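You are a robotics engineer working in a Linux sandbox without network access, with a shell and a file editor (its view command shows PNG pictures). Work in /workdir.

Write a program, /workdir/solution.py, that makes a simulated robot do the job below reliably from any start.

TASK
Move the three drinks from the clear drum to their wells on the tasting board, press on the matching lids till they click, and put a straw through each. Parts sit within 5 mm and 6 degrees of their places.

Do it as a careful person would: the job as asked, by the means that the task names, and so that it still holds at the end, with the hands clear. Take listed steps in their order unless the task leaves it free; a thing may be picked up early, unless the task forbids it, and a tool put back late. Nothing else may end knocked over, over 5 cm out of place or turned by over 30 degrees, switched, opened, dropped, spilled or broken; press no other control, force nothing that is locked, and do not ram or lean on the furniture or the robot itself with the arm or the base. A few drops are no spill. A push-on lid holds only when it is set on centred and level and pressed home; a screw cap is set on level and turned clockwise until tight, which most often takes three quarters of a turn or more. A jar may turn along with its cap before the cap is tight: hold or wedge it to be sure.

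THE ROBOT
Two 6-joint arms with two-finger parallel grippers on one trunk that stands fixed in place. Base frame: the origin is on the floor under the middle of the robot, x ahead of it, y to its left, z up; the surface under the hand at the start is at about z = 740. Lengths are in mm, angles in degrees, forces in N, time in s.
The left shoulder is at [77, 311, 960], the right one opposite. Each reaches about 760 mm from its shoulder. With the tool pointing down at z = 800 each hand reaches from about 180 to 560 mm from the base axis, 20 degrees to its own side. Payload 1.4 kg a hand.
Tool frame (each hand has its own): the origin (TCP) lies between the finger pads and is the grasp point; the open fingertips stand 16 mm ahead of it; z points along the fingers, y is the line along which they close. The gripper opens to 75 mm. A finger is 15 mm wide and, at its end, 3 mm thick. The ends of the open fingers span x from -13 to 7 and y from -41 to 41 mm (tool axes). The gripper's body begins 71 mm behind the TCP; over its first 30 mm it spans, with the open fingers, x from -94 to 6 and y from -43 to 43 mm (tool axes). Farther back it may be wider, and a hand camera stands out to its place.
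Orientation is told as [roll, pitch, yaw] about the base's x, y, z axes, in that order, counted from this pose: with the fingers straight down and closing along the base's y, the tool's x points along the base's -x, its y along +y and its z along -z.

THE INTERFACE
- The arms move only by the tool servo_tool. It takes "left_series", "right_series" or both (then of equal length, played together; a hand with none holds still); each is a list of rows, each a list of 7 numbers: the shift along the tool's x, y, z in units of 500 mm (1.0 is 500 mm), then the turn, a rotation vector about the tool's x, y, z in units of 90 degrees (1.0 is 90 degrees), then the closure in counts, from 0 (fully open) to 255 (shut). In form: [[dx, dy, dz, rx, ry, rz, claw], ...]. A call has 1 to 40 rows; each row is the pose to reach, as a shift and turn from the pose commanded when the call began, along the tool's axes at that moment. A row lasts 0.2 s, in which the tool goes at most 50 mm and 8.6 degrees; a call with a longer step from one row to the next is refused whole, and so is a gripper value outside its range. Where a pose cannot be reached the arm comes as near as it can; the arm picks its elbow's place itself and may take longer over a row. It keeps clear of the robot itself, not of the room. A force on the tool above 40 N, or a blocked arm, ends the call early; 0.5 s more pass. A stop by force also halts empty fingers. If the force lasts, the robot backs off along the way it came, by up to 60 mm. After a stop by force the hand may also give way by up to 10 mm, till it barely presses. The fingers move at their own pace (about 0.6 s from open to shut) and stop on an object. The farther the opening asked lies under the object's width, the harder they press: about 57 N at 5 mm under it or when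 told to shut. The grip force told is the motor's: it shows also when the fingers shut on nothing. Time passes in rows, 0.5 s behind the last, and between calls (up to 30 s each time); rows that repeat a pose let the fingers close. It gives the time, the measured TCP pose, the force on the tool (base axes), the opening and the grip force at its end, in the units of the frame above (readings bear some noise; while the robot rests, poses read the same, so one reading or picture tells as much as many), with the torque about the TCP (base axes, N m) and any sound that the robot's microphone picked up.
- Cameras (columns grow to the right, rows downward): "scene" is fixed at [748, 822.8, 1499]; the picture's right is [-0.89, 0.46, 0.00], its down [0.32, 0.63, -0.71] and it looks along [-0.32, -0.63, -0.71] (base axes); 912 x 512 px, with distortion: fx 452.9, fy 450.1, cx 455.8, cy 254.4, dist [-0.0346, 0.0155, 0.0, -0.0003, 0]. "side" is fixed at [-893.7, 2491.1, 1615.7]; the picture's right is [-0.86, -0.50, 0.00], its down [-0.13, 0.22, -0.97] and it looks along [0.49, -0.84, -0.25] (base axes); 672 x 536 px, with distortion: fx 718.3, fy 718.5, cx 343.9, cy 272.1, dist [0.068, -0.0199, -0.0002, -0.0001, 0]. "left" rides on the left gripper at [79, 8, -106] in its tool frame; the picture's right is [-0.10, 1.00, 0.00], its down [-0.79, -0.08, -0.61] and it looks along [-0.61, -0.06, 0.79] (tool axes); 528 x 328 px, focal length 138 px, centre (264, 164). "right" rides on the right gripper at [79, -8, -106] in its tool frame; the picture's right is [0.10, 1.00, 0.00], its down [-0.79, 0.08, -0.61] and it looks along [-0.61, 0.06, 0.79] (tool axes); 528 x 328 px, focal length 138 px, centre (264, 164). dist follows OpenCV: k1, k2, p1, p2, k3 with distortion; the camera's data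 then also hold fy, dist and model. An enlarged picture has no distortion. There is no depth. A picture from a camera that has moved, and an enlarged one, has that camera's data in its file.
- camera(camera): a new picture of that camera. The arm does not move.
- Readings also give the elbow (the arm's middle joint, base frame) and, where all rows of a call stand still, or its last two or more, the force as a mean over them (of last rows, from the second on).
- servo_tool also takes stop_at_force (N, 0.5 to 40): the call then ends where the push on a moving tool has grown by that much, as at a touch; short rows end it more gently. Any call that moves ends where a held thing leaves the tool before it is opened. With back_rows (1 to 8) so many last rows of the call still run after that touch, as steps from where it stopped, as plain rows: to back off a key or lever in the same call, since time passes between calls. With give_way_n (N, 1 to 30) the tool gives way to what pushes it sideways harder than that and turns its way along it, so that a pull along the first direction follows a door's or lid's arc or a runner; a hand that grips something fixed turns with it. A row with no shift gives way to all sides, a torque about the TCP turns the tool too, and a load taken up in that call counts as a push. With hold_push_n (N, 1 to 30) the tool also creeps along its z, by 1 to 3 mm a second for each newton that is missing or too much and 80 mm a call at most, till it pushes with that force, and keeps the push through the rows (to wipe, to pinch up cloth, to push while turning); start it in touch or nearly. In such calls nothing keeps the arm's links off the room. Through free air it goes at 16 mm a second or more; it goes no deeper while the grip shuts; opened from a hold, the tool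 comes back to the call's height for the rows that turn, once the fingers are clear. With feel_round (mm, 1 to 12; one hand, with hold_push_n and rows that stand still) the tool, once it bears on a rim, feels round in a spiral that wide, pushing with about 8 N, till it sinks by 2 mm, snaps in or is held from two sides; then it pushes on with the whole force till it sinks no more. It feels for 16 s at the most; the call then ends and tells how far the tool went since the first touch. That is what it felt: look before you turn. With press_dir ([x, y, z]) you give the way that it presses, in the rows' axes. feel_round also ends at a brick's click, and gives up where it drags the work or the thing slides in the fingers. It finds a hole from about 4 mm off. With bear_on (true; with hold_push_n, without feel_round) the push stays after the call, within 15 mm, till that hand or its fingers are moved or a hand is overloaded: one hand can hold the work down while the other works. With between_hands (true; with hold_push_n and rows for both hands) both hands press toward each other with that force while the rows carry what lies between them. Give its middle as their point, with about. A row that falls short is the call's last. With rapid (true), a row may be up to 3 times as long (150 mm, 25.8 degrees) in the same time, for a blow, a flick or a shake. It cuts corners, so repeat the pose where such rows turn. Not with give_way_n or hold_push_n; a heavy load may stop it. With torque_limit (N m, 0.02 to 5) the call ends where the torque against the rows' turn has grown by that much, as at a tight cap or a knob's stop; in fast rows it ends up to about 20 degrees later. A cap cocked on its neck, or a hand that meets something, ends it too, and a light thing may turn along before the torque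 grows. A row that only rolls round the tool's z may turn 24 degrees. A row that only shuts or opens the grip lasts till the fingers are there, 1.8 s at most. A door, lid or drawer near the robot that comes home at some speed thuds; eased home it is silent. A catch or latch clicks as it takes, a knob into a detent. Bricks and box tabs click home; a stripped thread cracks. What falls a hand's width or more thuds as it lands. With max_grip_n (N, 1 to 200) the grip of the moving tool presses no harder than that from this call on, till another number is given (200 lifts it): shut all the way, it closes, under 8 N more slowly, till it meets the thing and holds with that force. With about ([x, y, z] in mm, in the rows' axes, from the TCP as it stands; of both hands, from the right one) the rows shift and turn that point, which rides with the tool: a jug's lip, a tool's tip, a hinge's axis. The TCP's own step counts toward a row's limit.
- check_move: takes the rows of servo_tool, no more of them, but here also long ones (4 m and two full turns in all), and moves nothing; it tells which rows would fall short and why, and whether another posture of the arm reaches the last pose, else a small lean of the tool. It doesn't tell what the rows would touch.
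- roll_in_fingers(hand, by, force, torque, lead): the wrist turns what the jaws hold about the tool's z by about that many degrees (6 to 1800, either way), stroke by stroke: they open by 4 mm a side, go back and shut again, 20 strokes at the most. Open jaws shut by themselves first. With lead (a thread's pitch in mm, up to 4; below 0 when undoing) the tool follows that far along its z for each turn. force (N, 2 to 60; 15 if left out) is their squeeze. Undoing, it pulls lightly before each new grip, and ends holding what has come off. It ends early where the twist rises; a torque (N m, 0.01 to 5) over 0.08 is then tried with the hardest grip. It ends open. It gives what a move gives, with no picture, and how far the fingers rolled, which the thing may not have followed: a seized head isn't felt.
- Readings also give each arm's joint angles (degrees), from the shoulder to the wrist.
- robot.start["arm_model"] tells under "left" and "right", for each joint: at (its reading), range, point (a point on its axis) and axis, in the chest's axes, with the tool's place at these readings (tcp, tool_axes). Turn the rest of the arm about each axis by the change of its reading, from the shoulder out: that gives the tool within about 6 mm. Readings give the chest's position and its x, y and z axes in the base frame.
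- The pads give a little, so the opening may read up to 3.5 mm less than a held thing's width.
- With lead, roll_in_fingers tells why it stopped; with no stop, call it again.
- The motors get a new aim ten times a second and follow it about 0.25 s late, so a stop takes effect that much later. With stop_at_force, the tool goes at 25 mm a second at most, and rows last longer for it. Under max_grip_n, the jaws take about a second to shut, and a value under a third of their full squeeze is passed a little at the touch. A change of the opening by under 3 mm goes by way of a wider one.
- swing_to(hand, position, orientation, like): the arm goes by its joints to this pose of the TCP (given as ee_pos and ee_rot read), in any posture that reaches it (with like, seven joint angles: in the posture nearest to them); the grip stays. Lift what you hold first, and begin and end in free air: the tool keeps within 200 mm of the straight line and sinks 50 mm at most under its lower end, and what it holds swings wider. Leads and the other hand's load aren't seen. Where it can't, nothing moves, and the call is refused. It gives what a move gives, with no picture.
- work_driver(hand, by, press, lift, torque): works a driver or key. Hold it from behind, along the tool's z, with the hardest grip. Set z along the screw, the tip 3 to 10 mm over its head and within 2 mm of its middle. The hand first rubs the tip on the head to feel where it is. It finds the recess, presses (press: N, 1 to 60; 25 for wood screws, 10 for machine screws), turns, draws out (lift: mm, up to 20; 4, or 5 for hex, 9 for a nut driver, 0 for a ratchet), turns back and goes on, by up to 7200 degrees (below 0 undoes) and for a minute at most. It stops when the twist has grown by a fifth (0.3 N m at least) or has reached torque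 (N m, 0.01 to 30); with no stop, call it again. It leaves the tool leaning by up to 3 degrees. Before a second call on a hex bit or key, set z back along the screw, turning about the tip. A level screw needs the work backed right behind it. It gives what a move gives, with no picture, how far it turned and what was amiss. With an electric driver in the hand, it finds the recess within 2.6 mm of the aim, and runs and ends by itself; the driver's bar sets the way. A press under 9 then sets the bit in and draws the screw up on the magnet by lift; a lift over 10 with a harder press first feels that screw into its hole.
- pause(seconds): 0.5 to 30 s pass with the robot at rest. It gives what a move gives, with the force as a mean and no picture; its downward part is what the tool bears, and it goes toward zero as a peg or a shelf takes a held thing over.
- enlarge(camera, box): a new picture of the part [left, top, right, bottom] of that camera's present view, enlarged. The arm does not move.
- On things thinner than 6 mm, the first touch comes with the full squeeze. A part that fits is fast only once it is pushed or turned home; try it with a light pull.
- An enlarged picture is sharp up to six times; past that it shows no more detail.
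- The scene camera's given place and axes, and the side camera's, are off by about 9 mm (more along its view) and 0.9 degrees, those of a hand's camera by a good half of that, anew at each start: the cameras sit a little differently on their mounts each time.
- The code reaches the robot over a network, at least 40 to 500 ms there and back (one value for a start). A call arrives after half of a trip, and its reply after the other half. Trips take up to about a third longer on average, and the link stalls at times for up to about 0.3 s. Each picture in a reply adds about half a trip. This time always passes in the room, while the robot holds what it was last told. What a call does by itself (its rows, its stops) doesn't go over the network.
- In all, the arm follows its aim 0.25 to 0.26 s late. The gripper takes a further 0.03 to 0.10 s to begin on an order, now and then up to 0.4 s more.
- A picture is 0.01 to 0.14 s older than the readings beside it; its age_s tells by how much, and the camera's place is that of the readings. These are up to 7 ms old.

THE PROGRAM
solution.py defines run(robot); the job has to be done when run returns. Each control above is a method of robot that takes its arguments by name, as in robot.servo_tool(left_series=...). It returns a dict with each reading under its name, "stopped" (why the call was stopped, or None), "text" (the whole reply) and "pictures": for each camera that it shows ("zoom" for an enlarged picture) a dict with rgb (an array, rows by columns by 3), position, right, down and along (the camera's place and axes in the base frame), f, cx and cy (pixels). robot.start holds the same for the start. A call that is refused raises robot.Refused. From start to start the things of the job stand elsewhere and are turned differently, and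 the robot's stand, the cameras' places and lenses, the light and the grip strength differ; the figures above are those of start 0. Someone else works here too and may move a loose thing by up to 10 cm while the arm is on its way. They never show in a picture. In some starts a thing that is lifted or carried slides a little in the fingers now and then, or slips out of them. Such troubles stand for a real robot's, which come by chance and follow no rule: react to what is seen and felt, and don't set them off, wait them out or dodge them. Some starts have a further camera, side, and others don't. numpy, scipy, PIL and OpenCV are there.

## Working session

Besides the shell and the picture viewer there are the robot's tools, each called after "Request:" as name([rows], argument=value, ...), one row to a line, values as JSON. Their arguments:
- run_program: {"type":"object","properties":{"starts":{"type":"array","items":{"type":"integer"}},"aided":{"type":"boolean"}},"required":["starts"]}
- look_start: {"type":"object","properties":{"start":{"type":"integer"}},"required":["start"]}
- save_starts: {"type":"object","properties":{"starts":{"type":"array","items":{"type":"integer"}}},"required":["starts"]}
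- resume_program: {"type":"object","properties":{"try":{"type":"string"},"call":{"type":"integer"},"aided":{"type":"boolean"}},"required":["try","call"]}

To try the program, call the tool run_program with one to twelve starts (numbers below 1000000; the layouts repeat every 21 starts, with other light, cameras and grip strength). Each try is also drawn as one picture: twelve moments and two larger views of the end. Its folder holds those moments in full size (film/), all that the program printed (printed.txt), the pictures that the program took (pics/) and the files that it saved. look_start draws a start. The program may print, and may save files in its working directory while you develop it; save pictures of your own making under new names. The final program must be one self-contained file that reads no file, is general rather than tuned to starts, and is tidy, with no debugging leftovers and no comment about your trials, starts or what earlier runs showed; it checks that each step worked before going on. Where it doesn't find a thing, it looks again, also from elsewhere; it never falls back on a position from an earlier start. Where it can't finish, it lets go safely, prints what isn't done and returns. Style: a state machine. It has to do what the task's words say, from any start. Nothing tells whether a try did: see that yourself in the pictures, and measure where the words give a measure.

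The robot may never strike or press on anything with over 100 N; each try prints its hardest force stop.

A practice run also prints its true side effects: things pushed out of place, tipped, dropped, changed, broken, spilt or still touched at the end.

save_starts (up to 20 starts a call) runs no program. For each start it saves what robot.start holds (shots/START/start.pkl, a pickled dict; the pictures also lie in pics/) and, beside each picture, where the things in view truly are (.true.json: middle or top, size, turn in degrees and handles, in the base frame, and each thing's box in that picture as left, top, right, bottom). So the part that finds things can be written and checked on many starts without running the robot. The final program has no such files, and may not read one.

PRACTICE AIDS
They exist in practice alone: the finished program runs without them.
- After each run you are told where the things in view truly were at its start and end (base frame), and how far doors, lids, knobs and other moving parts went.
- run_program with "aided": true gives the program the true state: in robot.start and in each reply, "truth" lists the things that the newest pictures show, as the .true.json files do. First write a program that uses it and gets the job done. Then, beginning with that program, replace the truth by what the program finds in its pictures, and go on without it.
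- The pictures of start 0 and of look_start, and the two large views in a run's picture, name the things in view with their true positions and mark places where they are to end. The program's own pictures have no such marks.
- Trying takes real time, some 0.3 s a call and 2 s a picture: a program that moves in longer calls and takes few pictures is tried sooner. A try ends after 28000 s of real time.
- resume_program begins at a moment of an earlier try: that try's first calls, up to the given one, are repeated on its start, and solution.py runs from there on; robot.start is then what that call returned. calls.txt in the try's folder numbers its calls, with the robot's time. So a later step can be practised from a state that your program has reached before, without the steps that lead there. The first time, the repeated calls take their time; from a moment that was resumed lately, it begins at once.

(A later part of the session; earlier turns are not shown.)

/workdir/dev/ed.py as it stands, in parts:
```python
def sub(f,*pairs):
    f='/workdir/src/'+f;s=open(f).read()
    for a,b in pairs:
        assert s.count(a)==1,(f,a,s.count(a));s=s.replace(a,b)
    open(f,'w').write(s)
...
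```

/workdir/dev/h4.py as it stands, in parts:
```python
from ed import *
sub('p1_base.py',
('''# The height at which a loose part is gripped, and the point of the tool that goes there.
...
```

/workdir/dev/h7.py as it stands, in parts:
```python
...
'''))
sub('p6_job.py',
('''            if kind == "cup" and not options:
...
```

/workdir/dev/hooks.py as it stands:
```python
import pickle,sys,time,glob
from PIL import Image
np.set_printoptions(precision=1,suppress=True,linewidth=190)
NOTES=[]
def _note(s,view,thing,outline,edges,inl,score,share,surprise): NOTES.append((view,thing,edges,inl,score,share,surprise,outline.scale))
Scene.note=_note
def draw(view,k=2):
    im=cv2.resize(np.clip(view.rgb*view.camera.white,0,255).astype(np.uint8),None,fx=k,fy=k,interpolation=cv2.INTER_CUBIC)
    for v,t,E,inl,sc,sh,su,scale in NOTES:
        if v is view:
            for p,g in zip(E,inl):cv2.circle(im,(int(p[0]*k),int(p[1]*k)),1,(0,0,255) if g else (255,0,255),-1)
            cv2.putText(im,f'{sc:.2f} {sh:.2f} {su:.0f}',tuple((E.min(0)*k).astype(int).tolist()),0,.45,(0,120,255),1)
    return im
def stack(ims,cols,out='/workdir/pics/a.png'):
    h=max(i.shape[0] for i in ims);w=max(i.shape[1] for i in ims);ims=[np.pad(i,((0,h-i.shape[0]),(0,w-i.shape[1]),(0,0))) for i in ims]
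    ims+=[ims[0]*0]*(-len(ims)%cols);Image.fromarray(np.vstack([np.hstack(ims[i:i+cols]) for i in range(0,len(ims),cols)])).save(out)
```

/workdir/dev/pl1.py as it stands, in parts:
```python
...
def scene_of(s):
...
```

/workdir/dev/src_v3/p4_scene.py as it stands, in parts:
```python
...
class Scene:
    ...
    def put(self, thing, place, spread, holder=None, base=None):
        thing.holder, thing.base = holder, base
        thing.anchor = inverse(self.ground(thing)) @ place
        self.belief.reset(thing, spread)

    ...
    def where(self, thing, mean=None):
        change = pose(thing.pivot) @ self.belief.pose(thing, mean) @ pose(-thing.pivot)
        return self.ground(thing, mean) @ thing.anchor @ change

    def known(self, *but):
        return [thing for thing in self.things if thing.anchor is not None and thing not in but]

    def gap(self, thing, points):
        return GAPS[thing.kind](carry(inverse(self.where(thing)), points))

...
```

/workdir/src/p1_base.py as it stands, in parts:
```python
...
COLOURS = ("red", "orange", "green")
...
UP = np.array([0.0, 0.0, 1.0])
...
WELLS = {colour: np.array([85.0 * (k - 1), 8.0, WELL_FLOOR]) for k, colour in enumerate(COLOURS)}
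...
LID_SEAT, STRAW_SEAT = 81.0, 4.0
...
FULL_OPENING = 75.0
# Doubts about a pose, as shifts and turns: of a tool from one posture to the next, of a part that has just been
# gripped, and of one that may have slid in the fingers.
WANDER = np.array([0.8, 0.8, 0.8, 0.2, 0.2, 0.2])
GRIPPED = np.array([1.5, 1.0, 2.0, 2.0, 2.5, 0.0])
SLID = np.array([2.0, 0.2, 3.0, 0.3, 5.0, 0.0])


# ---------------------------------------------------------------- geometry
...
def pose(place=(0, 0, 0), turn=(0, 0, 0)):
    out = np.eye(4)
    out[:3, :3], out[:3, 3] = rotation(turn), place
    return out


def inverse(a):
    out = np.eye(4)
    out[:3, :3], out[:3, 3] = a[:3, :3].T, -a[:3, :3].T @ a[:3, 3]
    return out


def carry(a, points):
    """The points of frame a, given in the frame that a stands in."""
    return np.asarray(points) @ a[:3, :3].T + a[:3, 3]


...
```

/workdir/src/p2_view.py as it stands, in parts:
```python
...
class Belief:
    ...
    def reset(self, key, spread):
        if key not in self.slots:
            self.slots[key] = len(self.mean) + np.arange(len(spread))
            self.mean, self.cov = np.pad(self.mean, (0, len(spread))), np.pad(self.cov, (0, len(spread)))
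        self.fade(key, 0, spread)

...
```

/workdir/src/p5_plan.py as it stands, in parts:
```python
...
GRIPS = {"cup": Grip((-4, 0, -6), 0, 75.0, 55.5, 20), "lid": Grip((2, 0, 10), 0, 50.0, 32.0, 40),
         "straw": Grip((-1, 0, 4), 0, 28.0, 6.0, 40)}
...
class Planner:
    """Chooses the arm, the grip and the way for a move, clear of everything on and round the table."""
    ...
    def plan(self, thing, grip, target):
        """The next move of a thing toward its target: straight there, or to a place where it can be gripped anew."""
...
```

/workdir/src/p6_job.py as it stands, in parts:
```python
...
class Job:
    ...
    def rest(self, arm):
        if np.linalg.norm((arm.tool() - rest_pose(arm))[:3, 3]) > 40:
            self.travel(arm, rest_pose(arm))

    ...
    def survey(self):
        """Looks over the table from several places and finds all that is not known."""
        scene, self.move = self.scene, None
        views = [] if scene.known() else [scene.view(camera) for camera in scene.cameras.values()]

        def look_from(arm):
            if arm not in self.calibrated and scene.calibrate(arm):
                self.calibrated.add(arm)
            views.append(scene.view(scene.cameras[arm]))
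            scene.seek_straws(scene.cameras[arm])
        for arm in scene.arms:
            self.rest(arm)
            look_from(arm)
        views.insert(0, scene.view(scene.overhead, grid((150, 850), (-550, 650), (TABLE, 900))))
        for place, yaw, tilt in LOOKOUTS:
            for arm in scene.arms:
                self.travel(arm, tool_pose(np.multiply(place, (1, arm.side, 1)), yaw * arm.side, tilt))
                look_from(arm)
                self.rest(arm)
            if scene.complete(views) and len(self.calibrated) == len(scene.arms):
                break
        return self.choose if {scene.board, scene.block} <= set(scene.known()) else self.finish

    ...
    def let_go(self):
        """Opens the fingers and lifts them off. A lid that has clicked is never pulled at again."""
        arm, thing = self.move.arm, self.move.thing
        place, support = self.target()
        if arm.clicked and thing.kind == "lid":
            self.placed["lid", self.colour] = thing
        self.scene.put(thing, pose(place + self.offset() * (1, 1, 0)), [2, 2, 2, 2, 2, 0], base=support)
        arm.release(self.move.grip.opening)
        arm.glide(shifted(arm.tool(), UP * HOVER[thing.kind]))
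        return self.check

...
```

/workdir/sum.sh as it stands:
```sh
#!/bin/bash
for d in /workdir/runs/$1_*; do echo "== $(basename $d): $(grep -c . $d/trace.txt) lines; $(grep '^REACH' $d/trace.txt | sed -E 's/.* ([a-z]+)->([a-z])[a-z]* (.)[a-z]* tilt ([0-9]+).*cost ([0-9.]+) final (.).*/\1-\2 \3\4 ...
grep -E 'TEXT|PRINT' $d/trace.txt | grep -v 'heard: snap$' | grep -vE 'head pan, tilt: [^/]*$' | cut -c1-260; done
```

View /workdir/pics/a.png

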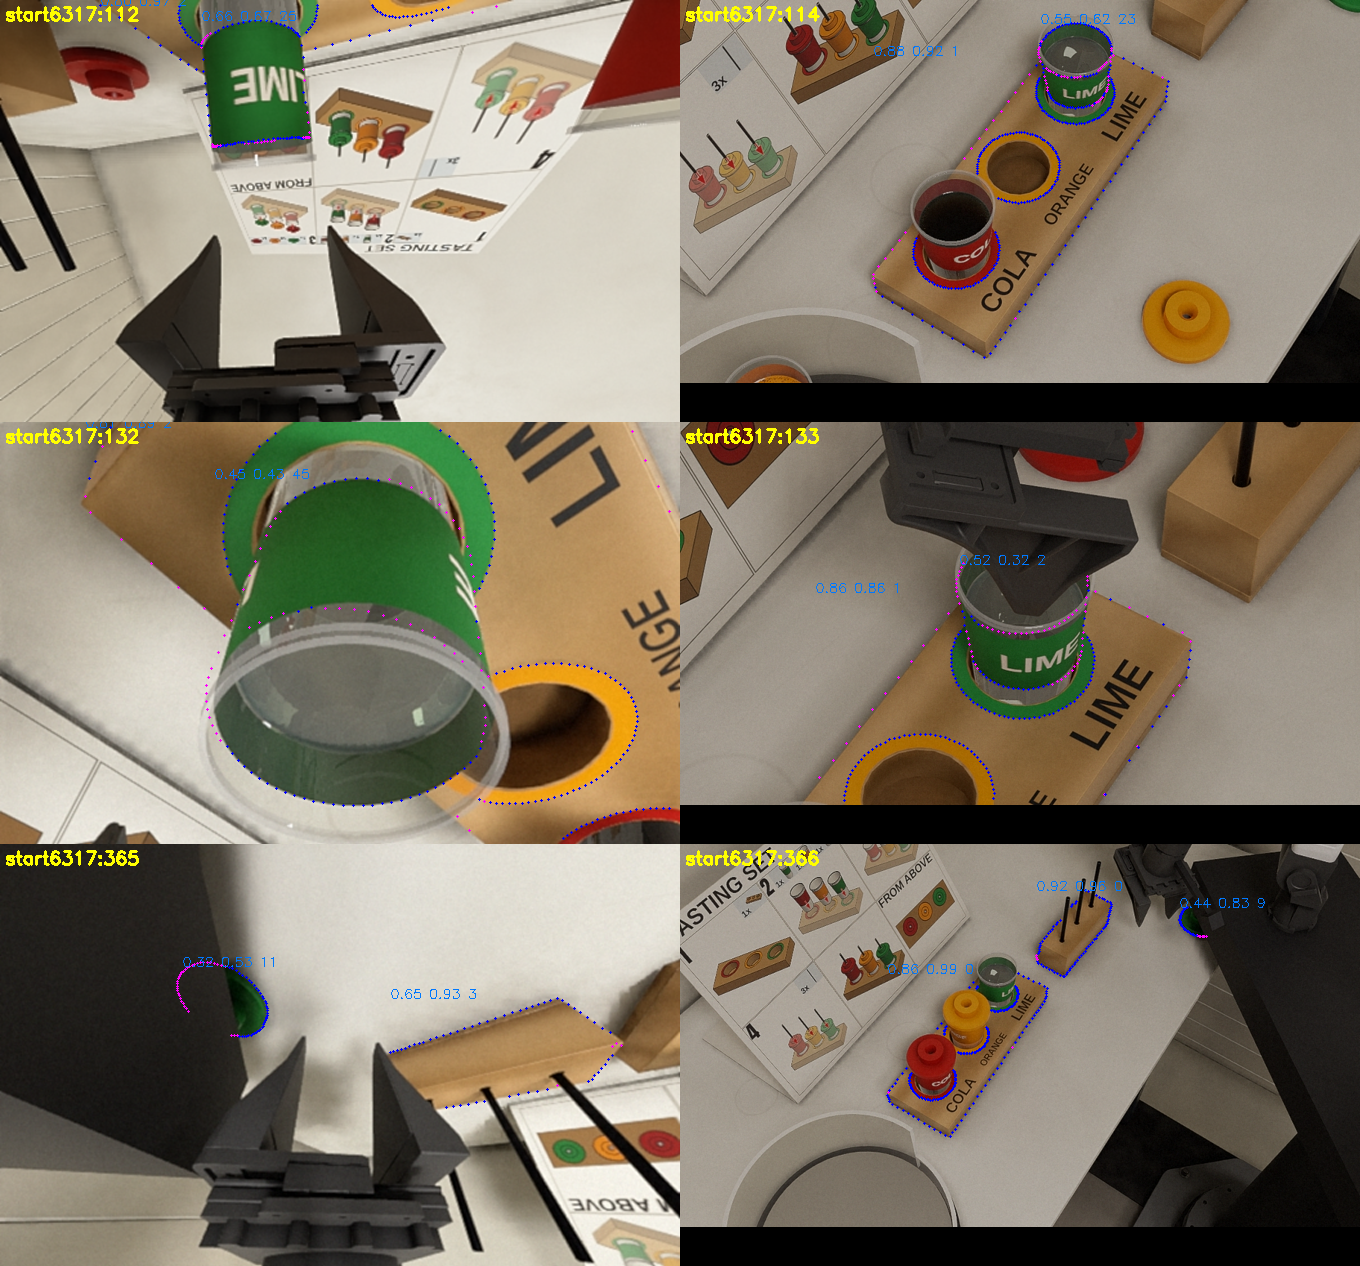

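```bash
cd /workdir && for d in runs/02[0-9]_* runs/03*; do [ -f $d/trace.txt ] && awk -v d=$(basename $d) '/^(REACH|BRING)/{s=$0;on=1;next} /^[A-Z]+ call/{on=0} on&&/peak/{print d, substr(s,1,60), $0}' $d/trace.txt; done | cut -c1-170; ls -d runs/02[0-9]_* runs/03* | wc -l; cat dev/rl.py
```

```text
022_start10 REACH call 1381 t 1401.8 green lid->green right tilt 0.0 yaw    peak green lid [ 454.4 -226.   740. ] 0 1.6
022_start7 BRING call 444 t 703.2     peak board [421.   34.3 740. ] 276 2.4
024_start10 REACH call 16 t 21.2 cola cup->red left tilt 6.0 yaws 20 -36    peak cola cup [203.5 251.4 740. ] 0 1.0
024_start10 REACH call 16 t 21.2 cola cup->red left tilt 6.0 yaws 20 -36    peak cola cup [219.5 283.4 740. ] 0 0.5
024_start10 REACH call 16 t 21.2 cola cup->red left tilt 6.0 yaws 20 -36    peak cola cup [199.5 215.4 740. ] 0 0.4
024_start10 REACH call 16 t 21.2 cola cup->red left tilt 6.0 yaws 20 -36    peak cola cup [235.5 235.4 740. ] 0 0.2
025_start0 REACH call 288 t 431.9 red lid->red left tilt 30.0 yaws -55     peak red lid [ 359.  -157.8  740. ] 0 2.9
025_start50 REACH call 67 t 95.1 orange cup->orange left tilt 30.0 yaws     peak cola cup [327.5 352.1 740. ] 0 1.2
025_start50 REACH call 67 t 95.1 orange cup->orange left tilt 30.0 yaws     peak cola cup [319.5 316.1 740. ] 0 0.6
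025_start50 REACH call 67 t 95.1 orange cup->orange left tilt 30.0 yaws     peak cola cup [343.5 384.1 740. ] 0 0.4
025_start50 REACH call 67 t 95.1 orange cup->orange left tilt 30.0 yaws     peak cola cup [303.5 284.1 740. ] 0 0.3
025_start51 REACH call 55 t 87.5 orange cup->orange left tilt 18.0 yaws     peak orange cup [567.5 290.1 740. ] 0 0.4
025_start51 REACH call 55 t 87.5 orange cup->orange left tilt 18.0 yaws     peak orange cup [523.5 258.1 740. ] 0 0.2
025_start51 REACH call 55 t 87.5 orange cup->orange left tilt 18.0 yaws     peak orange cup [559.5 254.1 740. ] 0 0.2
025_start51 REACH call 55 t 87.5 orange cup->orange left tilt 18.0 yaws     peak orange cup [563.5 326.1 740. ] 0 0.1
025_start51 REACH call 137 t 192.5 red lid->red right tilt 36.0 yaws -7     peak red lid [ 333.4 -330.3  740. ] 0 3.3
026_start55 REACH call 151 t 228.6 green lid->green left tilt 42.0 yaws     peak green lid [402.4 105.1 740. ] 0 2.6
026_start60 REACH call 196 t 268.9 orange lid->orange left tilt 24.0 yaw    peak orange lid [353.7 -53.2 740. ] 0 1.6
027_start345678 REACH call 180 t 306.1 orange lid->orange left tilt 24.0 yaw    peak orange lid [348.2 -73.8 740. ] 0 2.3
027_start700007 REACH call 54 t 96.2 orange cup->orange left tilt 42.0 yaws     peak cola cup [351.3 276.5 740. ] 0 0.8
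032_start38 REACH call 204 t 255.0 orange cup->orange right tilt 66.0 ya    peak board [ 540.9 -236.7  740. ] 228 0.9
033_start4217 REACH call 254 t 431.1 orange lid->orange right tilt 24.0 ya    peak orange lid [ 453.8 -166.6  740. ] 0 1.7
034_start6307 REACH call 211 t 320.2 orange lid->orange right tilt 24.0 ya    peak orange lid [263.2 -53.6 740. ] 0 0.9
034_start6317 REACH call 362 t 533.2 green lid->green right tilt 12.0 yaws    peak green lid [ 161.2 -397.6  740. ] 0 0.4
034_start6317 REACH call 371 t 549.6 straw->red right tilt 48.0 yaws -30 1    peak green lid [ 161.3 -402.8  740. ] 0 0.3
034_start6317 REACH call 371 t 549.6 straw->red right tilt 48.0 yaws -30 1    peak green lid [ 125.3 -406.8  740. ] 0 0.1
034_start6317 REACH call 371 t 549.6 straw->red right tilt 48.0 yaws -30 1    peak green lid [ 161.3 -366.8  740. ] 0 0.1
034_start6317 BRING call 385 t 572.1     peak green lid [ 161.4 -402.9  740. ] 0 0.3
034_start6317 BRING call 385 t 572.1     peak green lid [ 125.4 -406.9  740. ] 0 0.1
034_start6317 BRING call 385 t 572.1     peak green lid [ 161.4 -366.9  740. ] 0 0.1
034_start6317 REACH call 412 t 609.5 straw->orange right tilt 36.0 yaws -1    peak green lid [ 161.4 -402.7  740. ] 0 0.3
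034_start6317 REACH call 412 t 609.5 straw->orange right tilt 36.0 yaws -1    peak green lid [ 125.4 -406.7  740. ] 0 0.1
034_start6317 REACH call 412 t 609.5 straw->orange right tilt 36.0 yaws -1    peak green lid [ 161.4 -366.7  740. ] 0 0.1
034_start6317 BRING call 425 t 629.9     peak green lid [ 161.5 -402.7  740. ] 0 0.3
034_start6317 BRING call 425 t 629.9     peak green lid [ 125.5 -406.7  740. ] 0 0.1
034_start6317 BRING call 425 t 629.9     peak green lid [ 161.5 -366.7  740. ] 0 0.1
034_start6321 REACH call 19 t 23.6 cola cup->red left tilt 30.0 yaws -30 -    peak orange cup [527.3 575.8 740. ] 0 0.6
034_start6321 REACH call 19 t 23.6 cola cup->red left tilt 30.0 yaws -30 -    peak orange cup [499.3 551.8 740. ] 0 0.2
034_start6321 REACH call 19 t 23.6 cola cup->red left tilt 30.0 yaws -30 -    peak orange cup [491.3 587.8 740. ] 0 0.2
034_start6321 REACH call 19 t 23.6 cola cup->red left tilt 30.0 yaws -30 -    peak orange cup [531.3 611.8 740. ] 0 0.1
034_start6321 BRING call 32 t 58.3     peak orange cup [523.2 583.7 740. ] 0 0.7
034_start6321 BRING call 32 t 58.3     peak orange cup [507.2 551.7 740. ] 0 0.4
88
from pl1 import *
def random_scene(seed):
    r=np.random.default_rng(seed);S=scene_of(int(r.integers(21)));B=S.where(S.block);Z=np.zeros(6)
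    for t in(S.board,*S.cups.values(),*S.lids.values()):t.anchor=None
    def place(t,xr,yr,pts,clear):
        for _ in range(5000):
            M=B@pose((r.uniform(*xr),r.uniform(*yr),0),UP*r.uniform(0,360));oth=S.known(t)
            if t.kind=='cup' and np.linalg.norm((M-S.where(S.drum))[:2,3])<86: M=shifted(M,UP*14);oth.remove(S.drum)
            if min(S.gap(o,carry(M,pts)).min()-(8 if o is S.drum or o is S.block else clear) for o in oth)>0: S.put(t,M,Z);return
        raise Exception
    place(S.board,(-375,-190),(-75,80),box_points(BOARD_HALF,30),12)
    for t in S.cups.values():place(t,(-725,-340),(-185,100),circles((30,5),(30,80),count=16),22)
    for t in S.lids.values():place(t,(-285,245),(-170,115),circles((32,3),count=16),22)
    return S
if __name__=='__main__':
  for s in range(*map(int,sys.argv[1:])):
    t0=time.time();S=random_scene(s);b=S.where(S.block)[:2,3].round();print(s,b,' | '.join(play(S)),round(time.time()-t0),flush=True)
```

```bash
cd /workdir/dev && cat > mv.py <<'E'
from pl1 import *
# lids moved by 60..100 mm: can they still be planned?
def trial(s,r):
    S=scene_of(s);P=Planner(S);Z=np.zeros(6);W={c:carry(S.where(S.board),WELLS[c]) for c in COLOURS}
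    for c in COLOURS:S.put(S.cups[c],pose(W[c]),Z)
    out=[]
    for c in COLOURS:
        t=S.lids[c];M=S.where(t)
        for a in np.arange(0,360,60)+r.uniform(0,60):
            p=M[:3,3]+r.uniform(60,100)*np.array([np.cos(np.radians(a)),np.sin(np.radians(a)),0])
            q=carry(inverse(S.where(S.block)),p)
            if q[1]<-235 or min(S.gap(o,p+3*UP) for o in S.known(t))<38:continue
            S.put(t,pose(p),Z);m=P.plan(t,GRIPS['lid'],W[c]+UP*LID_SEAT)
            out.append(1 if m else 0)
            if not m or m.cost>12:print('  ',s,c,p[:2].round(),m and round(m.cost,1),[(o.name,round(float(S.gap(o,p+3*UP)))) for o in S.known(t) if S.gap(o,p+3*UP)<70],flush=True)
        S.put(t,M,Z)
    print(s,sum(out),len(out),flush=True)
for s in range(*map(int,sys.argv[1:])):trial(s,np.random.default_rng(s))
E
(timeout 560 python3 mv.py 0 21 2 > /tmp/m0 2>&1 &) ; timeout 560 python3 mv.py 1 21 2 > /tmp/m1 2>&1; sleep 10; cat /tmp/m0 /tmp/m1
```

```text
0 11 11
2 15 15
4 8 8
6 9 9
8 14 14
10 13 13
12 10 10
14 8 8
16 15 15
   1 red [ 754. -104.] None []
1 10 11
   3 green [ 146. -470.] None []
3 9 10
5 17 17
7 12 12
9 12 12
11 15 15
13 15 15
15 11 11
   17 green [ 143. -374.] None []
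17 12 13
19 15 15
```

```bash
cd /workdir/dev && cp -r ../src src_v4 && cat > i1.py <<'E'
from ed import *
sub('p1_base.py',("""# Doubts about a pose, as shifts and turns: of a tool from one posture to the next, of a part that has just been
# gripped, and of one that may have slid in the fingers.""","""# Doubts about a pose, as shifts and turns: of a tool from one posture to the next, of a part that has just been
# gripped, of one that may have slid in the fingers, and of one that they have let go."""),
("""SLID = np.array([2.0, 0.2, 3.0, 0.3, 5.0, 0.0])
""","""SLID = np.array([2.0, 0.2, 3.0, 0.3, 5.0, 0.0])
RELEASED = np.array([2.0, 2.0, 2.0, 2.0, 2.0, 0.0])
"""))
sub('p6_job.py',("[2, 2, 2, 2, 2, 0], base=support)","RELEASED, base=support)"),
("""        self.rest(arm)
        if thing.holder or not thing.base:
""","""        self.rest(arm)
        self.scene.belief.reset(thing, RELEASED)
        if thing.holder or not thing.base:
"""))
E
cat ed.py; python3 i1.py && cd .. && ./build.sh && diff -r src dev/src_v4
```

```text
def sub(f,*pairs):
    f='/workdir/src/'+f;s=open(f).read()
    for a,b in pairs:
        assert s.count(a)==1,(f,a,s.count(a));s=s.replace(a,b)
    open(f,'w').write(s)
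def cut(f,a,b,new):
    f='/workdir/src/'+f;s=open(f).read();i=s.index(a);j=s.index(b,i+1) if b else len(s)
    open(f,'w').write(s[:i]+new+s[j:])
1689 solution.py
diff -r src/p1_base.py dev/src_v4/p1_base.py
34c34
< # gripped, of one that may have slid in the fingers, and of one that they have let go.
---
> # gripped, and of one that may have slid in the fingers.
38d37
< RELEASED = np.array([2.0, 2.0, 2.0, 2.0, 2.0, 0.0])
diff -r src/p6_job.py dev/src_v4/p6_job.py
275c275
<         self.scene.put(thing, pose(place + self.offset() * (1, 1, 0)), RELEASED, base=support)
---
>         self.scene.put(thing, pose(place + self.offset() * (1, 1, 0)), [2, 2, 2, 2, 2, 0], base=support)
315d314
<         self.scene.belief.reset(thing, RELEASED)
```

Request:
run_program(starts=[8401,8402,8404,8405,8406,8408,8409,8410,8412,8413,8414,8415])

```text
start 8401: the program ran to its end; ended at 621 s after 475 calls; force stops 0; side effects: none; picture: runs/035_start8401/film.png
truly, at the start (base frame, mm): tasting board middle [462.0, 239.0, 755.0], turned -164.0 degrees; cola taster cup middle [514.0, 494.0, 797.0], turned -126.0 degrees; black steel straw middle [480.0, -35.0, 816.0], turned -90.0 degrees; orange taster cup middle [318.0, 388.0, 783.0], turned -30.0 degrees; black steel straw middle [480.0, -80.0, 816.0], turned -90.0 degrees; lime taster cup middle [395.0, 537.0, 797.0], turned 21.0 degrees; black steel straw middle [480.0, -125.0, 816.0], turned -90.0 degrees; red taster lid middle [673.0, -58.0, 750.0], turned -156.0 degrees; orange taster lid middle [399.0, 10.0, 750.0], turned 93.0 degrees; green taster lid middle [376.0, -106.0, 750.0], turned -82.0 degrees
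truly, at the end (base frame, mm): tasting board middle [462.0, 239.0, 755.0], turned -164.0 degrees; cola taster cup middle [545.0, 255.0, 791.0], turned -142.0 degrees; black steel straw middle [544.0, 255.0, 822.0], turned -55.0 degrees; orange taster cup middle [464.0, 231.0, 791.0], turned -59.0 degrees; black steel straw middle [464.0, 232.0, 822.0], turned -57.0 degrees; lime taster cup middle [383.0, 207.0, 791.0], turned -29.0 degrees; black steel straw middle [382.0, 207.0, 822.0], turned -61.0 degrees; red taster lid middle [545.0, 255.0, 839.0], turned -103.0 degrees; orange taster lid middle [464.0, 231.0, 839.0], turned 132.0 degrees; green taster lid middle [383.0, 207.0, 839.0], turned -45.0 degrees
Done: three drinks in their wells, with lids and straws.

start 8402: the program ran to its end; ended at 580 s after 467 calls; force stops 0; side effects: none; picture: runs/035_start8402/film.png
truly, at the start (base frame, mm): tasting board middle [542.0, 135.0, 755.0], turned 104.0 degrees; cola taster cup middle [475.0, 428.0, 797.0], turned 50.0 degrees; black steel straw middle [530.0, -85.0, 816.0], turned -90.0 degrees; orange taster cup middle [394.0, 291.0, 783.0], turned -65.0 degrees; black steel straw middle [530.0, -130.0, 816.0], turned -90.0 degrees; lime taster cup middle [345.0, 414.0, 783.0], turned 47.0 degrees; black steel straw middle [530.0, -175.0, 816.0], turned -90.0 degrees; red taster lid middle [419.0, -86.0, 750.0], turned -109.0 degrees; orange taster lid middle [388.0, 57.0, 750.0], turned 138.0 degrees; green taster lid middle [530.0, -258.0, 750.0], turned 140.0 degrees
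truly, at the end (base frame, mm): tasting board middle [542.0, 135.0, 755.0], turned 104.0 degrees; cola taster cup middle [552.0, 51.0, 791.0], turned 6.0 degrees; black steel straw middle [512.0, 217.0, 822.0], turned -60.0 degrees; orange taster cup middle [533.0, 131.0, 791.0], turned -97.0 degrees; black steel straw middle [533.0, 131.0, 822.0], turned -65.0 degrees; lime taster cup middle [512.0, 216.0, 791.0], turned 13.0 degrees; black steel straw middle [553.0, 50.0, 822.0], turned -69.0 degrees; red taster lid middle [552.0, 51.0, 839.0], turned -88.0 degrees; orange taster lid middle [533.0, 131.0, 839.0], turned 156.0 degrees; green taster lid middle [512.0, 216.0, 839.0], turned -155.0 degrees
Done: three drinks in their wells, with lids and straws.

start 8404: the program ran to its end; ended at 701 s after 475 calls; force stops 0; side effects: none; picture: runs/035_start8404/film.png
truly, at the start (base frame, mm): tasting board middle [456.0, 164.0, 755.0], turned -109.0 degrees; cola taster cup middle [428.0, 497.0, 797.0], turned 122.0 degrees; black steel straw middle [530.0, -85.0, 816.0], turned -90.0 degrees; orange taster cup middle [538.0, 431.0, 797.0], turned 57.0 degrees; black steel straw middle [530.0, -130.0, 816.0], turned -90.0 degrees; lime taster cup middle [623.0, 238.0, 783.0], turned -94.0 degrees; black steel straw middle [530.0, -175.0, 816.0], turned -90.0 degrees; red taster lid middle [474.0, -214.0, 750.0], turned -92.0 degrees; orange taster lid middle [381.0, -231.0, 750.0], turned 38.0 degrees; green taster lid middle [435.0, -117.0, 750.0], turned -88.0 degrees
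truly, at the end (base frame, mm): tasting board middle [456.0, 164.0, 755.0], turned -109.0 degrees; cola taster cup middle [490.0, 243.0, 791.0], turned 98.0 degrees; black steel straw middle [491.0, 242.0, 822.0], turned -57.0 degrees; orange taster cup middle [463.0, 161.0, 791.0], turned -17.0 degrees; black steel straw middle [462.0, 162.0, 822.0], turned -66.0 degrees; lime taster cup middle [437.0, 81.0, 791.0], turned -142.0 degrees; black steel straw middle [436.0, 82.0, 822.0], turned -58.0 degrees; red taster lid middle [490.0, 243.0, 839.0], turned -55.0 degrees; orange taster lid middle [463.0, 161.0, 839.0], turned 91.0 degrees; green taster lid middle [437.0, 81.0, 839.0], turned -82.0 degrees
Done: three drinks in their wells, with lids and straws.

start 8405: the program ran to its end; ended at 566 s after 422 calls; force stops 0; side effects: none; picture: runs/035_start8405/film.png
truly, at the start (base frame, mm): tasting board middle [445.0, 139.0, 755.0], turned 162.0 degrees; cola taster cup middle [297.0, 461.0, 783.0], turned -82.0 degrees; black steel straw middle [480.0, -85.0, 816.0], turned -90.0 degrees; orange taster cup middle [387.0, 485.0, 797.0], turned 94.0 degrees; black steel straw middle [480.0, -130.0, 816.0], turned -90.0 degrees; lime taster cup middle [485.0, 406.0, 797.0], turned -30.0 degrees; black steel straw middle [480.0, -175.0, 816.0], turned -90.0 degrees; red taster lid middle [465.0, -364.0, 750.0], turned -22.0 degrees; orange taster lid middle [355.0, -19.0, 750.0], turned -112.0 degrees; green taster lid middle [327.0, -222.0, 750.0], turned 124.0 degrees
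truly, at the end (base frame, mm): tasting board middle [445.0, 139.0, 755.0], turned 162.0 degrees; cola taster cup middle [523.0, 103.0, 791.0], turned -127.0 degrees; black steel straw middle [522.0, 104.0, 822.0], turned -70.0 degrees; orange taster cup middle [441.0, 131.0, 791.0], turned 39.0 degrees; black steel straw middle [442.0, 131.0, 822.0], turned -68.0 degrees; lime taster cup middle [361.0, 157.0, 791.0], turned -44.0 degrees; black steel straw middle [361.0, 157.0, 822.0], turned -49.0 degrees; red taster lid middle [523.0, 103.0, 839.0], turned 22.0 degrees; orange taster lid middle [441.0, 131.0, 839.0], turned -88.0 degrees; green taster lid middle [361.0, 157.0, 839.0], turned 178.0 degrees
Done: three drinks in their wells, with lids and straws.

start 8406: the program ran to its end; ended at 807 s after 468 calls; force stops 0; side effects: none; picture: runs/035_start8406/film.png
truly, at the start (base frame, mm): tasting board middle [500.0, 50.0, 755.0], turned -156.0 degrees; cola taster cup middle [537.0, 374.0, 797.0], turned 143.0 degrees; black steel straw middle [530.0, -135.0, 816.0], turned -90.0 degrees; orange taster cup middle [407.0, 373.0, 797.0], turned 28.0 degrees; black steel straw middle [530.0, -180.0, 816.0], turned -90.0 degrees; lime taster cup middle [349.0, 275.0, 783.0], turned -90.0 degrees; black steel straw middle [530.0, -225.0, 816.0], turned -90.0 degrees; red taster lid middle [595.0, -248.0, 750.0], turned 3.0 degrees; orange taster lid middle [410.0, -141.0, 750.0], turned 155.0 degrees; green taster lid middle [429.0, -250.0, 750.0], turned -179.0 degrees
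truly, at the end (base frame, mm): tasting board middle [500.0, 50.0, 755.0], turned -156.0 degrees; cola taster cup middle [580.0, 77.0, 791.0], turned 111.0 degrees; black steel straw middle [580.0, 77.0, 822.0], turned -83.0 degrees; orange taster cup middle [502.0, 42.0, 791.0], turned -2.0 degrees; black steel straw middle [425.0, 8.0, 822.0], turned -63.0 degrees; lime taster cup middle [425.0, 7.0, 791.0], turned -98.0 degrees; black steel straw middle [501.0, 42.0, 822.0], turned -61.0 degrees; red taster lid middle [580.0, 77.0, 839.0], turned 54.0 degrees; orange taster lid middle [502.0, 42.0, 839.0], turned 177.0 degrees; green taster lid middle [425.0, 7.0, 839.0], turned -145.0 degrees
Done: three drinks in their wells, with lids and straws.

start 8408: the program ran to its end; ended at 674 s after 401 calls; force stops 0; side effects: none; picture: runs/035_start8408/film.png
truly, at the start (base frame, mm): tasting board middle [460.0, 142.0, 755.0], turned -16.0 degrees; cola taster cup middle [335.0, 347.0, 783.0], turned 123.0 degrees; black steel straw middle [480.0, -35.0, 816.0], turned -90.0 degrees; orange taster cup middle [473.0, 545.0, 797.0], turned -86.0 degrees; black steel straw middle [480.0, -80.0, 816.0], turned -90.0 degrees; lime taster cup middle [573.0, 319.0, 783.0], turned 4.0 degrees; black steel straw middle [480.0, -125.0, 816.0], turned -90.0 degrees; red taster lid middle [473.0, -325.0, 750.0], turned -112.0 degrees; orange taster lid middle [367.0, -6.0, 750.0], turned -45.0 degrees; green taster lid middle [366.0, -118.0, 750.0], turned -120.0 degrees
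truly, at the end (base frame, mm): tasting board middle [460.0, 142.0, 755.0], turned -16.0 degrees; cola taster cup middle [380.0, 173.0, 791.0], turned 91.0 degrees; black steel straw middle [543.0, 127.0, 822.0], turned -70.0 degrees; orange taster cup middle [461.0, 150.0, 791.0], turned -165.0 degrees; black steel straw middle [461.0, 150.0, 822.0], turned -68.0 degrees; lime taster cup middle [543.0, 128.0, 791.0], turned -18.0 degrees; black steel straw middle [380.0, 173.0, 822.0], turned -67.0 degrees; red taster lid middle [380.0, 173.0, 839.0], turned -39.0 degrees; orange taster lid middle [461.0, 150.0, 839.0], turned -21.0 degrees; green taster lid middle [543.0, 128.0, 839.0], turned -85.0 degrees
Done: three drinks in their wells, with lids and straws.

start 8409: the program ran to its end; ended at 661 s after 459 calls; force stops 0; side effects: none; picture: runs/035_start8409/film.png
truly, at the start (base frame, mm): tasting board middle [442.0, 128.0, 755.0], turned 152.0 degrees; cola taster cup middle [413.0, 301.0, 797.0], turned -9.0 degrees; black steel straw middle [480.0, -135.0, 816.0], turned -90.0 degrees; orange taster cup middle [571.0, 298.0, 783.0], turned 77.0 degrees; black steel straw middle [480.0, -180.0, 816.0], turned -90.0 degrees; lime taster cup middle [312.0, 314.0, 783.0], turned -24.0 degrees; black steel straw middle [480.0, -225.0, 816.0], turned -90.0 degrees; red taster lid middle [408.0, -342.0, 750.0], turned -122.0 degrees; orange taster lid middle [568.0, -228.0, 750.0], turned 48.0 degrees; green taster lid middle [537.0, -45.0, 750.0], turned -50.0 degrees
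truly, at the end (base frame, mm): tasting board middle [442.0, 128.0, 755.0], turned 153.0 degrees; cola taster cup middle [515.0, 81.0, 791.0], turned -10.0 degrees; black steel straw middle [515.0, 81.0, 822.0], turned -70.0 degrees; orange taster cup middle [437.0, 121.0, 791.0], turned 90.0 degrees; black steel straw middle [362.0, 157.0, 822.0], turned -36.0 degrees; lime taster cup middle [362.0, 158.0, 791.0], turned -64.0 degrees; black steel straw middle [437.0, 120.0, 822.0], turned -53.0 degrees; red taster lid middle [515.0, 81.0, 839.0], turned -76.0 degrees; orange taster lid middle [437.0, 121.0, 839.0], turned 75.0 degrees; green taster lid middle [362.0, 158.0, 839.0], turned -21.0 degrees
Done: three drinks in their wells, with lids and straws.

start 8410: the program ran to its end; ended at 598 s after 412 calls; force stops 0; side effects: none; picture: runs/035_start8410/film.png
truly, at the start (base frame, mm): tasting board middle [370.0, 31.0, 755.0], turned 179.0 degrees; cola taster cup middle [211.0, 248.0, 783.0], turned -43.0 degrees; black steel straw middle [380.0, -135.0, 816.0], turned -90.0 degrees; orange taster cup middle [477.0, 292.0, 783.0], turned -39.0 degrees; black steel straw middle [380.0, -180.0, 816.0], turned -90.0 degrees; lime taster cup middle [337.0, 449.0, 797.0], turned -40.0 degrees; black steel straw middle [380.0, -225.0, 816.0], turned -90.0 degrees; red taster lid middle [297.0, -368.0, 750.0], turned -34.0 degrees; orange taster lid middle [279.0, -130.0, 750.0], turned 27.0 degrees; green taster lid middle [451.0, -178.0, 750.0], turned -93.0 degrees; tasting leaflet middle [664.0, 139.0, 873.0], turned -88.0 degrees
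truly, at the end (base frame, mm): tasting board middle [370.0, 31.0, 755.0], turned 179.0 degrees; cola taster cup middle [456.0, 19.0, 791.0], turned -100.0 degrees; black steel straw middle [457.0, 19.0, 822.0], turned -76.0 degrees; orange taster cup middle [369.0, 22.0, 791.0], turned -40.0 degrees; black steel straw middle [286.0, 24.0, 822.0], turned -53.0 degrees; lime taster cup middle [286.0, 24.0, 791.0], turned -131.0 degrees; black steel straw middle [368.0, 21.0, 822.0], turned -56.0 degrees; red taster lid middle [456.0, 19.0, 839.0], turned 59.0 degrees; orange taster lid middle [369.0, 22.0, 839.0], turned 22.0 degrees; green taster lid middle [286.0, 24.0, 839.0], turned -93.0 degrees
Done: three drinks in their wells, with lids and straws.

start 8412: the program ran to its end; ended at 580 s after 411 calls; force stops 0; side effects: none; picture: runs/035_start8412/film.png
truly, at the start (base frame, mm): tasting board middle [435.0, 165.0, 755.0], turned -169.0 degrees; cola taster cup middle [329.0, 334.0, 783.0], turned -156.0 degrees; black steel straw middle [480.0, -85.0, 816.0], turned -90.0 degrees; orange taster cup middle [501.0, 485.0, 797.0], turned 97.0 degrees; black steel straw middle [480.0, -130.0, 816.0], turned -90.0 degrees; lime taster cup middle [440.0, 390.0, 797.0], turned -87.0 degrees; black steel straw middle [480.0, -175.0, 816.0], turned -90.0 degrees; red taster lid middle [347.0, 24.0, 750.0], turned -21.0 degrees; orange taster lid middle [332.0, -86.0, 750.0], turned 92.0 degrees; green taster lid middle [585.0, 33.0, 750.0], turned -3.0 degrees
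truly, at the end (base frame, mm): tasting board middle [436.0, 165.0, 755.0], turned -169.0 degrees; cola taster cup middle [520.0, 172.0, 791.0], turned 167.0 degrees; black steel straw middle [521.0, 172.0, 822.0], turned -62.0 degrees; orange taster cup middle [436.0, 156.0, 791.0], turned 42.0 degrees; black steel straw middle [437.0, 155.0, 822.0], turned -65.0 degrees; lime taster cup middle [353.0, 141.0, 791.0], turned -117.0 degrees; black steel straw middle [353.0, 141.0, 822.0], turned -50.0 degrees; red taster lid middle [520.0, 172.0, 839.0], turned 7.0 degrees; orange taster lid middle [436.0, 156.0, 839.0], turned 128.0 degrees; green taster lid middle [353.0, 141.0, 839.0], turned -18.0 degrees
Done: three drinks in their wells, with lids and straws.

start 8413: the program ran to its end; ended at 792 s after 503 calls; force stops 0; side effects: none; picture: runs/035_start8413/film.png
truly, at the start (base frame, mm): tasting board middle [560.0, 191.0, 755.0], turned -12.0 degrees; cola taster cup middle [369.0, 225.0, 783.0], turned 88.0 degrees; black steel straw middle [530.0, -135.0, 816.0], turned -90.0 degrees; orange taster cup middle [471.0, 469.0, 797.0], turned -90.0 degrees; black steel straw middle [530.0, -180.0, 816.0], turned -90.0 degrees; lime taster cup middle [356.0, 448.0, 783.0], turned -158.0 degrees; black steel straw middle [530.0, -225.0, 816.0], turned -90.0 degrees; red taster lid middle [565.0, -16.0, 750.0], turned -98.0 degrees; orange taster lid middle [450.0, -296.0, 750.0], turned -62.0 degrees; green taster lid middle [454.0, 24.0, 750.0], turned -111.0 degrees
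truly, at the end (base frame, mm): tasting board middle [560.0, 191.0, 755.0], turned -12.0 degrees; cola taster cup middle [477.0, 216.0, 791.0], turned 129.0 degrees; black steel straw middle [646.0, 183.0, 822.0], turned -32.0 degrees; orange taster cup middle [561.0, 199.0, 791.0], turned -163.0 degrees; black steel straw middle [562.0, 198.0, 822.0], turned -70.0 degrees; lime taster cup middle [645.0, 183.0, 791.0], turned -157.0 degrees; black steel straw middle [476.0, 216.0, 822.0], turned -50.0 degrees; red taster lid middle [477.0, 216.0, 839.0], turned -77.0 degrees; orange taster lid middle [561.0, 199.0, 839.0], turned 7.0 degrees; green taster lid middle [645.0, 183.0, 839.0], turned -99.0 degrees
Done: three drinks in their wells, with lids and straws.

start 8414: the program ran to its end; ended at 530 s after 415 calls; force stops 0; side effects: none; picture: runs/035_start8414/film.png
truly, at the start (base frame, mm): tasting board middle [472.0, 183.0, 755.0], turned 0.0 degrees; cola taster cup middle [367.0, 295.0, 783.0], turned -29.0 degrees; black steel straw middle [480.0, -85.0, 816.0], turned -90.0 degrees; orange taster cup middle [526.0, 450.0, 797.0], turned -86.0 degrees; black steel straw middle [480.0, -130.0, 816.0], turned -90.0 degrees; lime taster cup middle [558.0, 302.0, 783.0], turned 43.0 degrees; black steel straw middle [480.0, -175.0, 816.0], turned -90.0 degrees; red taster lid middle [562.0, -120.0, 750.0], turned 67.0 degrees; orange taster lid middle [546.0, 24.0, 750.0], turned 154.0 degrees; green taster lid middle [427.0, 68.0, 750.0], turned -102.0 degrees
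truly, at the end (base frame, mm): tasting board middle [472.0, 183.0, 755.0], turned 0.0 degrees; cola taster cup middle [386.0, 192.0, 791.0], turned -58.0 degrees; black steel straw middle [557.0, 194.0, 822.0], turned -59.0 degrees; orange taster cup middle [471.0, 191.0, 791.0], turned -106.0 degrees; black steel straw middle [472.0, 191.0, 822.0], turned -59.0 degrees; lime taster cup middle [556.0, 193.0, 791.0], turned 69.0 degrees; black steel straw middle [387.0, 192.0, 822.0], turned -60.0 degrees; red taster lid middle [386.0, 192.0, 839.0], turned 53.0 degrees; orange taster lid middle [471.0, 191.0, 839.0], turned 169.0 degrees; green taster lid middle [556.0, 193.0, 839.0], turned -81.0 degrees
Done: three drinks in their wells, with lids and straws.

start 8415: the program ran to its end; ended at 694 s after 423 calls; force stops 0; side effects: none; picture: runs/035_start8415/film.png
truly, at the start (base frame, mm): tasting board middle [354.0, 67.0, 755.0], turned 90.0 degrees; cola taster cup middle [241.0, 212.0, 783.0], turned -67.0 degrees; black steel straw middle [380.0, -135.0, 816.0], turned -90.0 degrees; orange taster cup middle [384.0, 348.0, 797.0], turned 99.0 degrees; black steel straw middle [380.0, -180.0, 816.0], turned -90.0 degrees; lime taster cup middle [301.0, 402.0, 797.0], turned -176.0 degrees; black steel straw middle [380.0, -225.0, 816.0], turned -90.0 degrees; red taster lid middle [242.0, -44.0, 750.0], turned -156.0 degrees; orange taster lid middle [470.0, -147.0, 750.0], turned 98.0 degrees; green taster lid middle [356.0, -312.0, 750.0], turned -136.0 degrees; tasting leaflet middle [571.0, 139.0, 873.0], turned -101.0 degrees
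truly, at the end (base frame, mm): tasting board middle [354.0, 67.0, 755.0], turned 90.0 degrees; cola taster cup middle [345.0, -18.0, 791.0], turned -62.0 degrees; black steel straw middle [346.0, 152.0, 822.0], turned -68.0 degrees; orange taster cup middle [344.0, 69.0, 791.0], turned 90.0 degrees; black steel straw middle [345.0, -18.0, 822.0], turned -64.0 degrees; lime taster cup middle [345.0, 152.0, 791.0], turned 133.0 degrees; black steel straw middle [344.0, 69.0, 822.0], turned -50.0 degrees; red taster lid middle [345.0, -18.0, 839.0], turned 168.0 degrees; orange taster lid middle [344.0, 69.0, 839.0], turned 93.0 degrees; green taster lid middle [345.0, 152.0, 839.0], turned -73.0 degrees; tasting leaflet middle [571.0, 139.0, 873.0], turned -101.0 degrees
Done: three drinks in their wells, with lids and straws.
```

```bash
cd /workdir && ./sum.sh 035 | cut -c1-170 | grep -v 'PRINT Done'; ls runs/035_start8401; cat dev/st.py; python3 dev/st.py 034 035; grep -h 'TEXT' runs/02[5-9]_*/trace.txt runs/03*/trace.txt | sed -E 's/[0-9.-]+/N/g' | cut -c1-120 | sort | uniq -c | sort -rn | head
```

```text
== 035_start8401: 504 lines; cr l36 1.0|co l24 0.0|cg l24 0.0|lo l24 1.3|lo l24 1.2|lg l24 1.2|lr r48 8.4*|lr l24 1.1|sr l36 0.6|so l42 0.9|sg l48 1.2|
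== 035_start8402: 510 lines; cg l24 0.0|cr l30 0.3|co l24 0.1|lr l30 1.5|lo l24 1.2|lg r24 5.0*|lg l24 1.2|sg l48 1.2|sr r54 1.5|so l54 1.5|
== 035_start8404: 504 lines; cr l24 0.1|co l24 0.5|cg l30 0.7|lo l42 2.2|lg r24 1.3|lr r30 5.9*|lr l24 1.3|sr l48 1.2|so l54 1.5|sg r36 0.7|
== 035_start8405: 469 lines; cr l24 0.5|co l24 0.0|cg l24 0.4|lr r48 2.3|lo l24 1.2|lg r30 1.6|sr l36 0.7|so l42 1.1|sg r48 1.3|
== 035_start8406: 496 lines; cr l30 0.6|co l24 0.1|cg l24 0.2|lo l30 1.6|lg r24 1.2|lr r24 5.5*|lr l30 1.4|sr l54 1.6|so r42 0.9|sg r24 0.1|
== 035_start8408: 470 lines; cg l24 0.0|co l30 0.6|cr l24 0.0|lg l24 1.2|lo l24 1.2|lr r36 2.0|sg l36 0.6|so l36 0.7|sr l42 1.1|
== 035_start8409: 476 lines; cr l24 0.2|cg l24 0.1|co l18 5.2|lr r42 2.1|lo r36 2.4|lg r36 1.9|sr l48 1.2|so r48 1.2|sg r48 1.3|
== 035_start8410: 468 lines; cr l12 2.0|co l18 1.1|cg l24 0.3|lr r24 1.7|lo r24 1.3|lg r0 3.0|sr l30 0.3|so r24 0.0|sg r24 0.0|
== 035_start8412: 468 lines; cr l24 0.1|co l42 1.4|cg l24 0.1|lr l24 1.2|lo l24 1.2|lg l36 1.9|sr l36 0.8|so l42 1.2|sg r36 0.8|
== 035_start8413: 527 lines; cg l42 1.4|co l24 0.4|cr l42 1.6|lg l42 2.2|lg l42 2.1|lr l36 1.9|lo r24 4.9*|lo l24 1.1|sg l60 2.0|so l66 2.2|sr r66 2.1|
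== 035_start8414: 469 lines; cg l24 0.7|co l42 1.6|cr l24 0.1|lg l24 1.3|lo l30 1.5|lr r42 4.6|sg l42 0.9|so l48 1.2|sr l54 1.5|
== 035_start8415: 474 lines; cg l24 0.0|co l24 0.8|cr l18 0.6|lg r30 1.5|lo r24 1.9|lr r24 1.4|sg l30 0.4|so r24 0.1|sr r24 0.0|
calls.txt
film
film.png
fits.pkl
pics
printed.txt
rec.pkl
solution.py
trace.txt
import sys,glob,pickle,re,numpy as np,collections
rows=[]
for n in sys.argv[1:]:
  for d in glob.glob(f'/workdir/runs/{n}_*'):
    st,REC=pickle.load(open(d+'/rec.pkl','rb'));L=[l.split() for l in open(d+'/trace.txt') if re.match(r'[A-Z_]+ call',l)]
    for a,b in zip(L,L[1:]):
        if a[0]=='REACH':
            s=' '.join(a);kind=re.search(r'(\w+)->',s)[1];side=re.search(r'->\w+ (\w+)',s)[1];tilt=float(re.search(r'tilt (\S+)',s)[1])
        if a[0] in('GRASP','ENTER','SINK'):
            R=[r for k,kw,r in REC[int(a[2]):int(b[2])] if k=='servo_tool']
            if R: rows.append((a[0],kind,R[len(R)//2][side+'_joint angles'][3],len(R),b[0]=='RECOVER',d[14:],a[2],tilt))
for ph in('GRASP','ENTER','SINK'):
    print(ph)
    for lo,hi in((0,40),(40,46),(46,52),(52,60),(60,75),(75,100),(100,180)):
        x=[r for r in rows if r[0]==ph and lo<=r[2]<hi]
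        if x: print('  ',lo,hi,len(x),'mean %.1f max %d'%(np.mean([r[3] for r in x]),max(r[3] for r in x)),'fail',sum(r[4] for r in x))
for r in rows:
    if r[4] or r[3]>18: print(r)
GRASP
   0 40 1 mean 6.0 max 6 fail 0
   40 46 1 mean 13.0 max 13 fail 0
   46 52 3 mean 11.0 max 14 fail 0
   52 60 6 mean 9.2 max 13 fail 0
   60 75 46 mean 6.9 max 18 fail 0
   75 100 48 mean 6.4 max 16 fail 0
   100 180 122 mean 5.9 max 14 fail 0
ENTER
   46 52 1 mean 2.0 max 2 fail 0
   52 60 3 mean 14.3 max 27 fail 0
   60 75 74 mean 5.9 max 16 fail 0
   75 100 61 mean 4.8 max 12 fail 0
   100 180 76 mean 4.9 max 14 fail 0
SINK
   46 52 1 mean 2.0 max 2 fail 0
   60 75 19 mean 3.7 max 12 fail 0
   75 100 63 mean 4.1 max 12 fail 0
   100 180 61 mean 4.6 max 11 fail 0
('ENTER', 'lid', 55.0, 27, False, '034_start6317', '272', 36.0)
    353    TEXT N head pan, tilt: [N, N]
    243    TEXT N heard: snap
      6    TEXT N head pan, tilt: [N, N] / heard: snap
```

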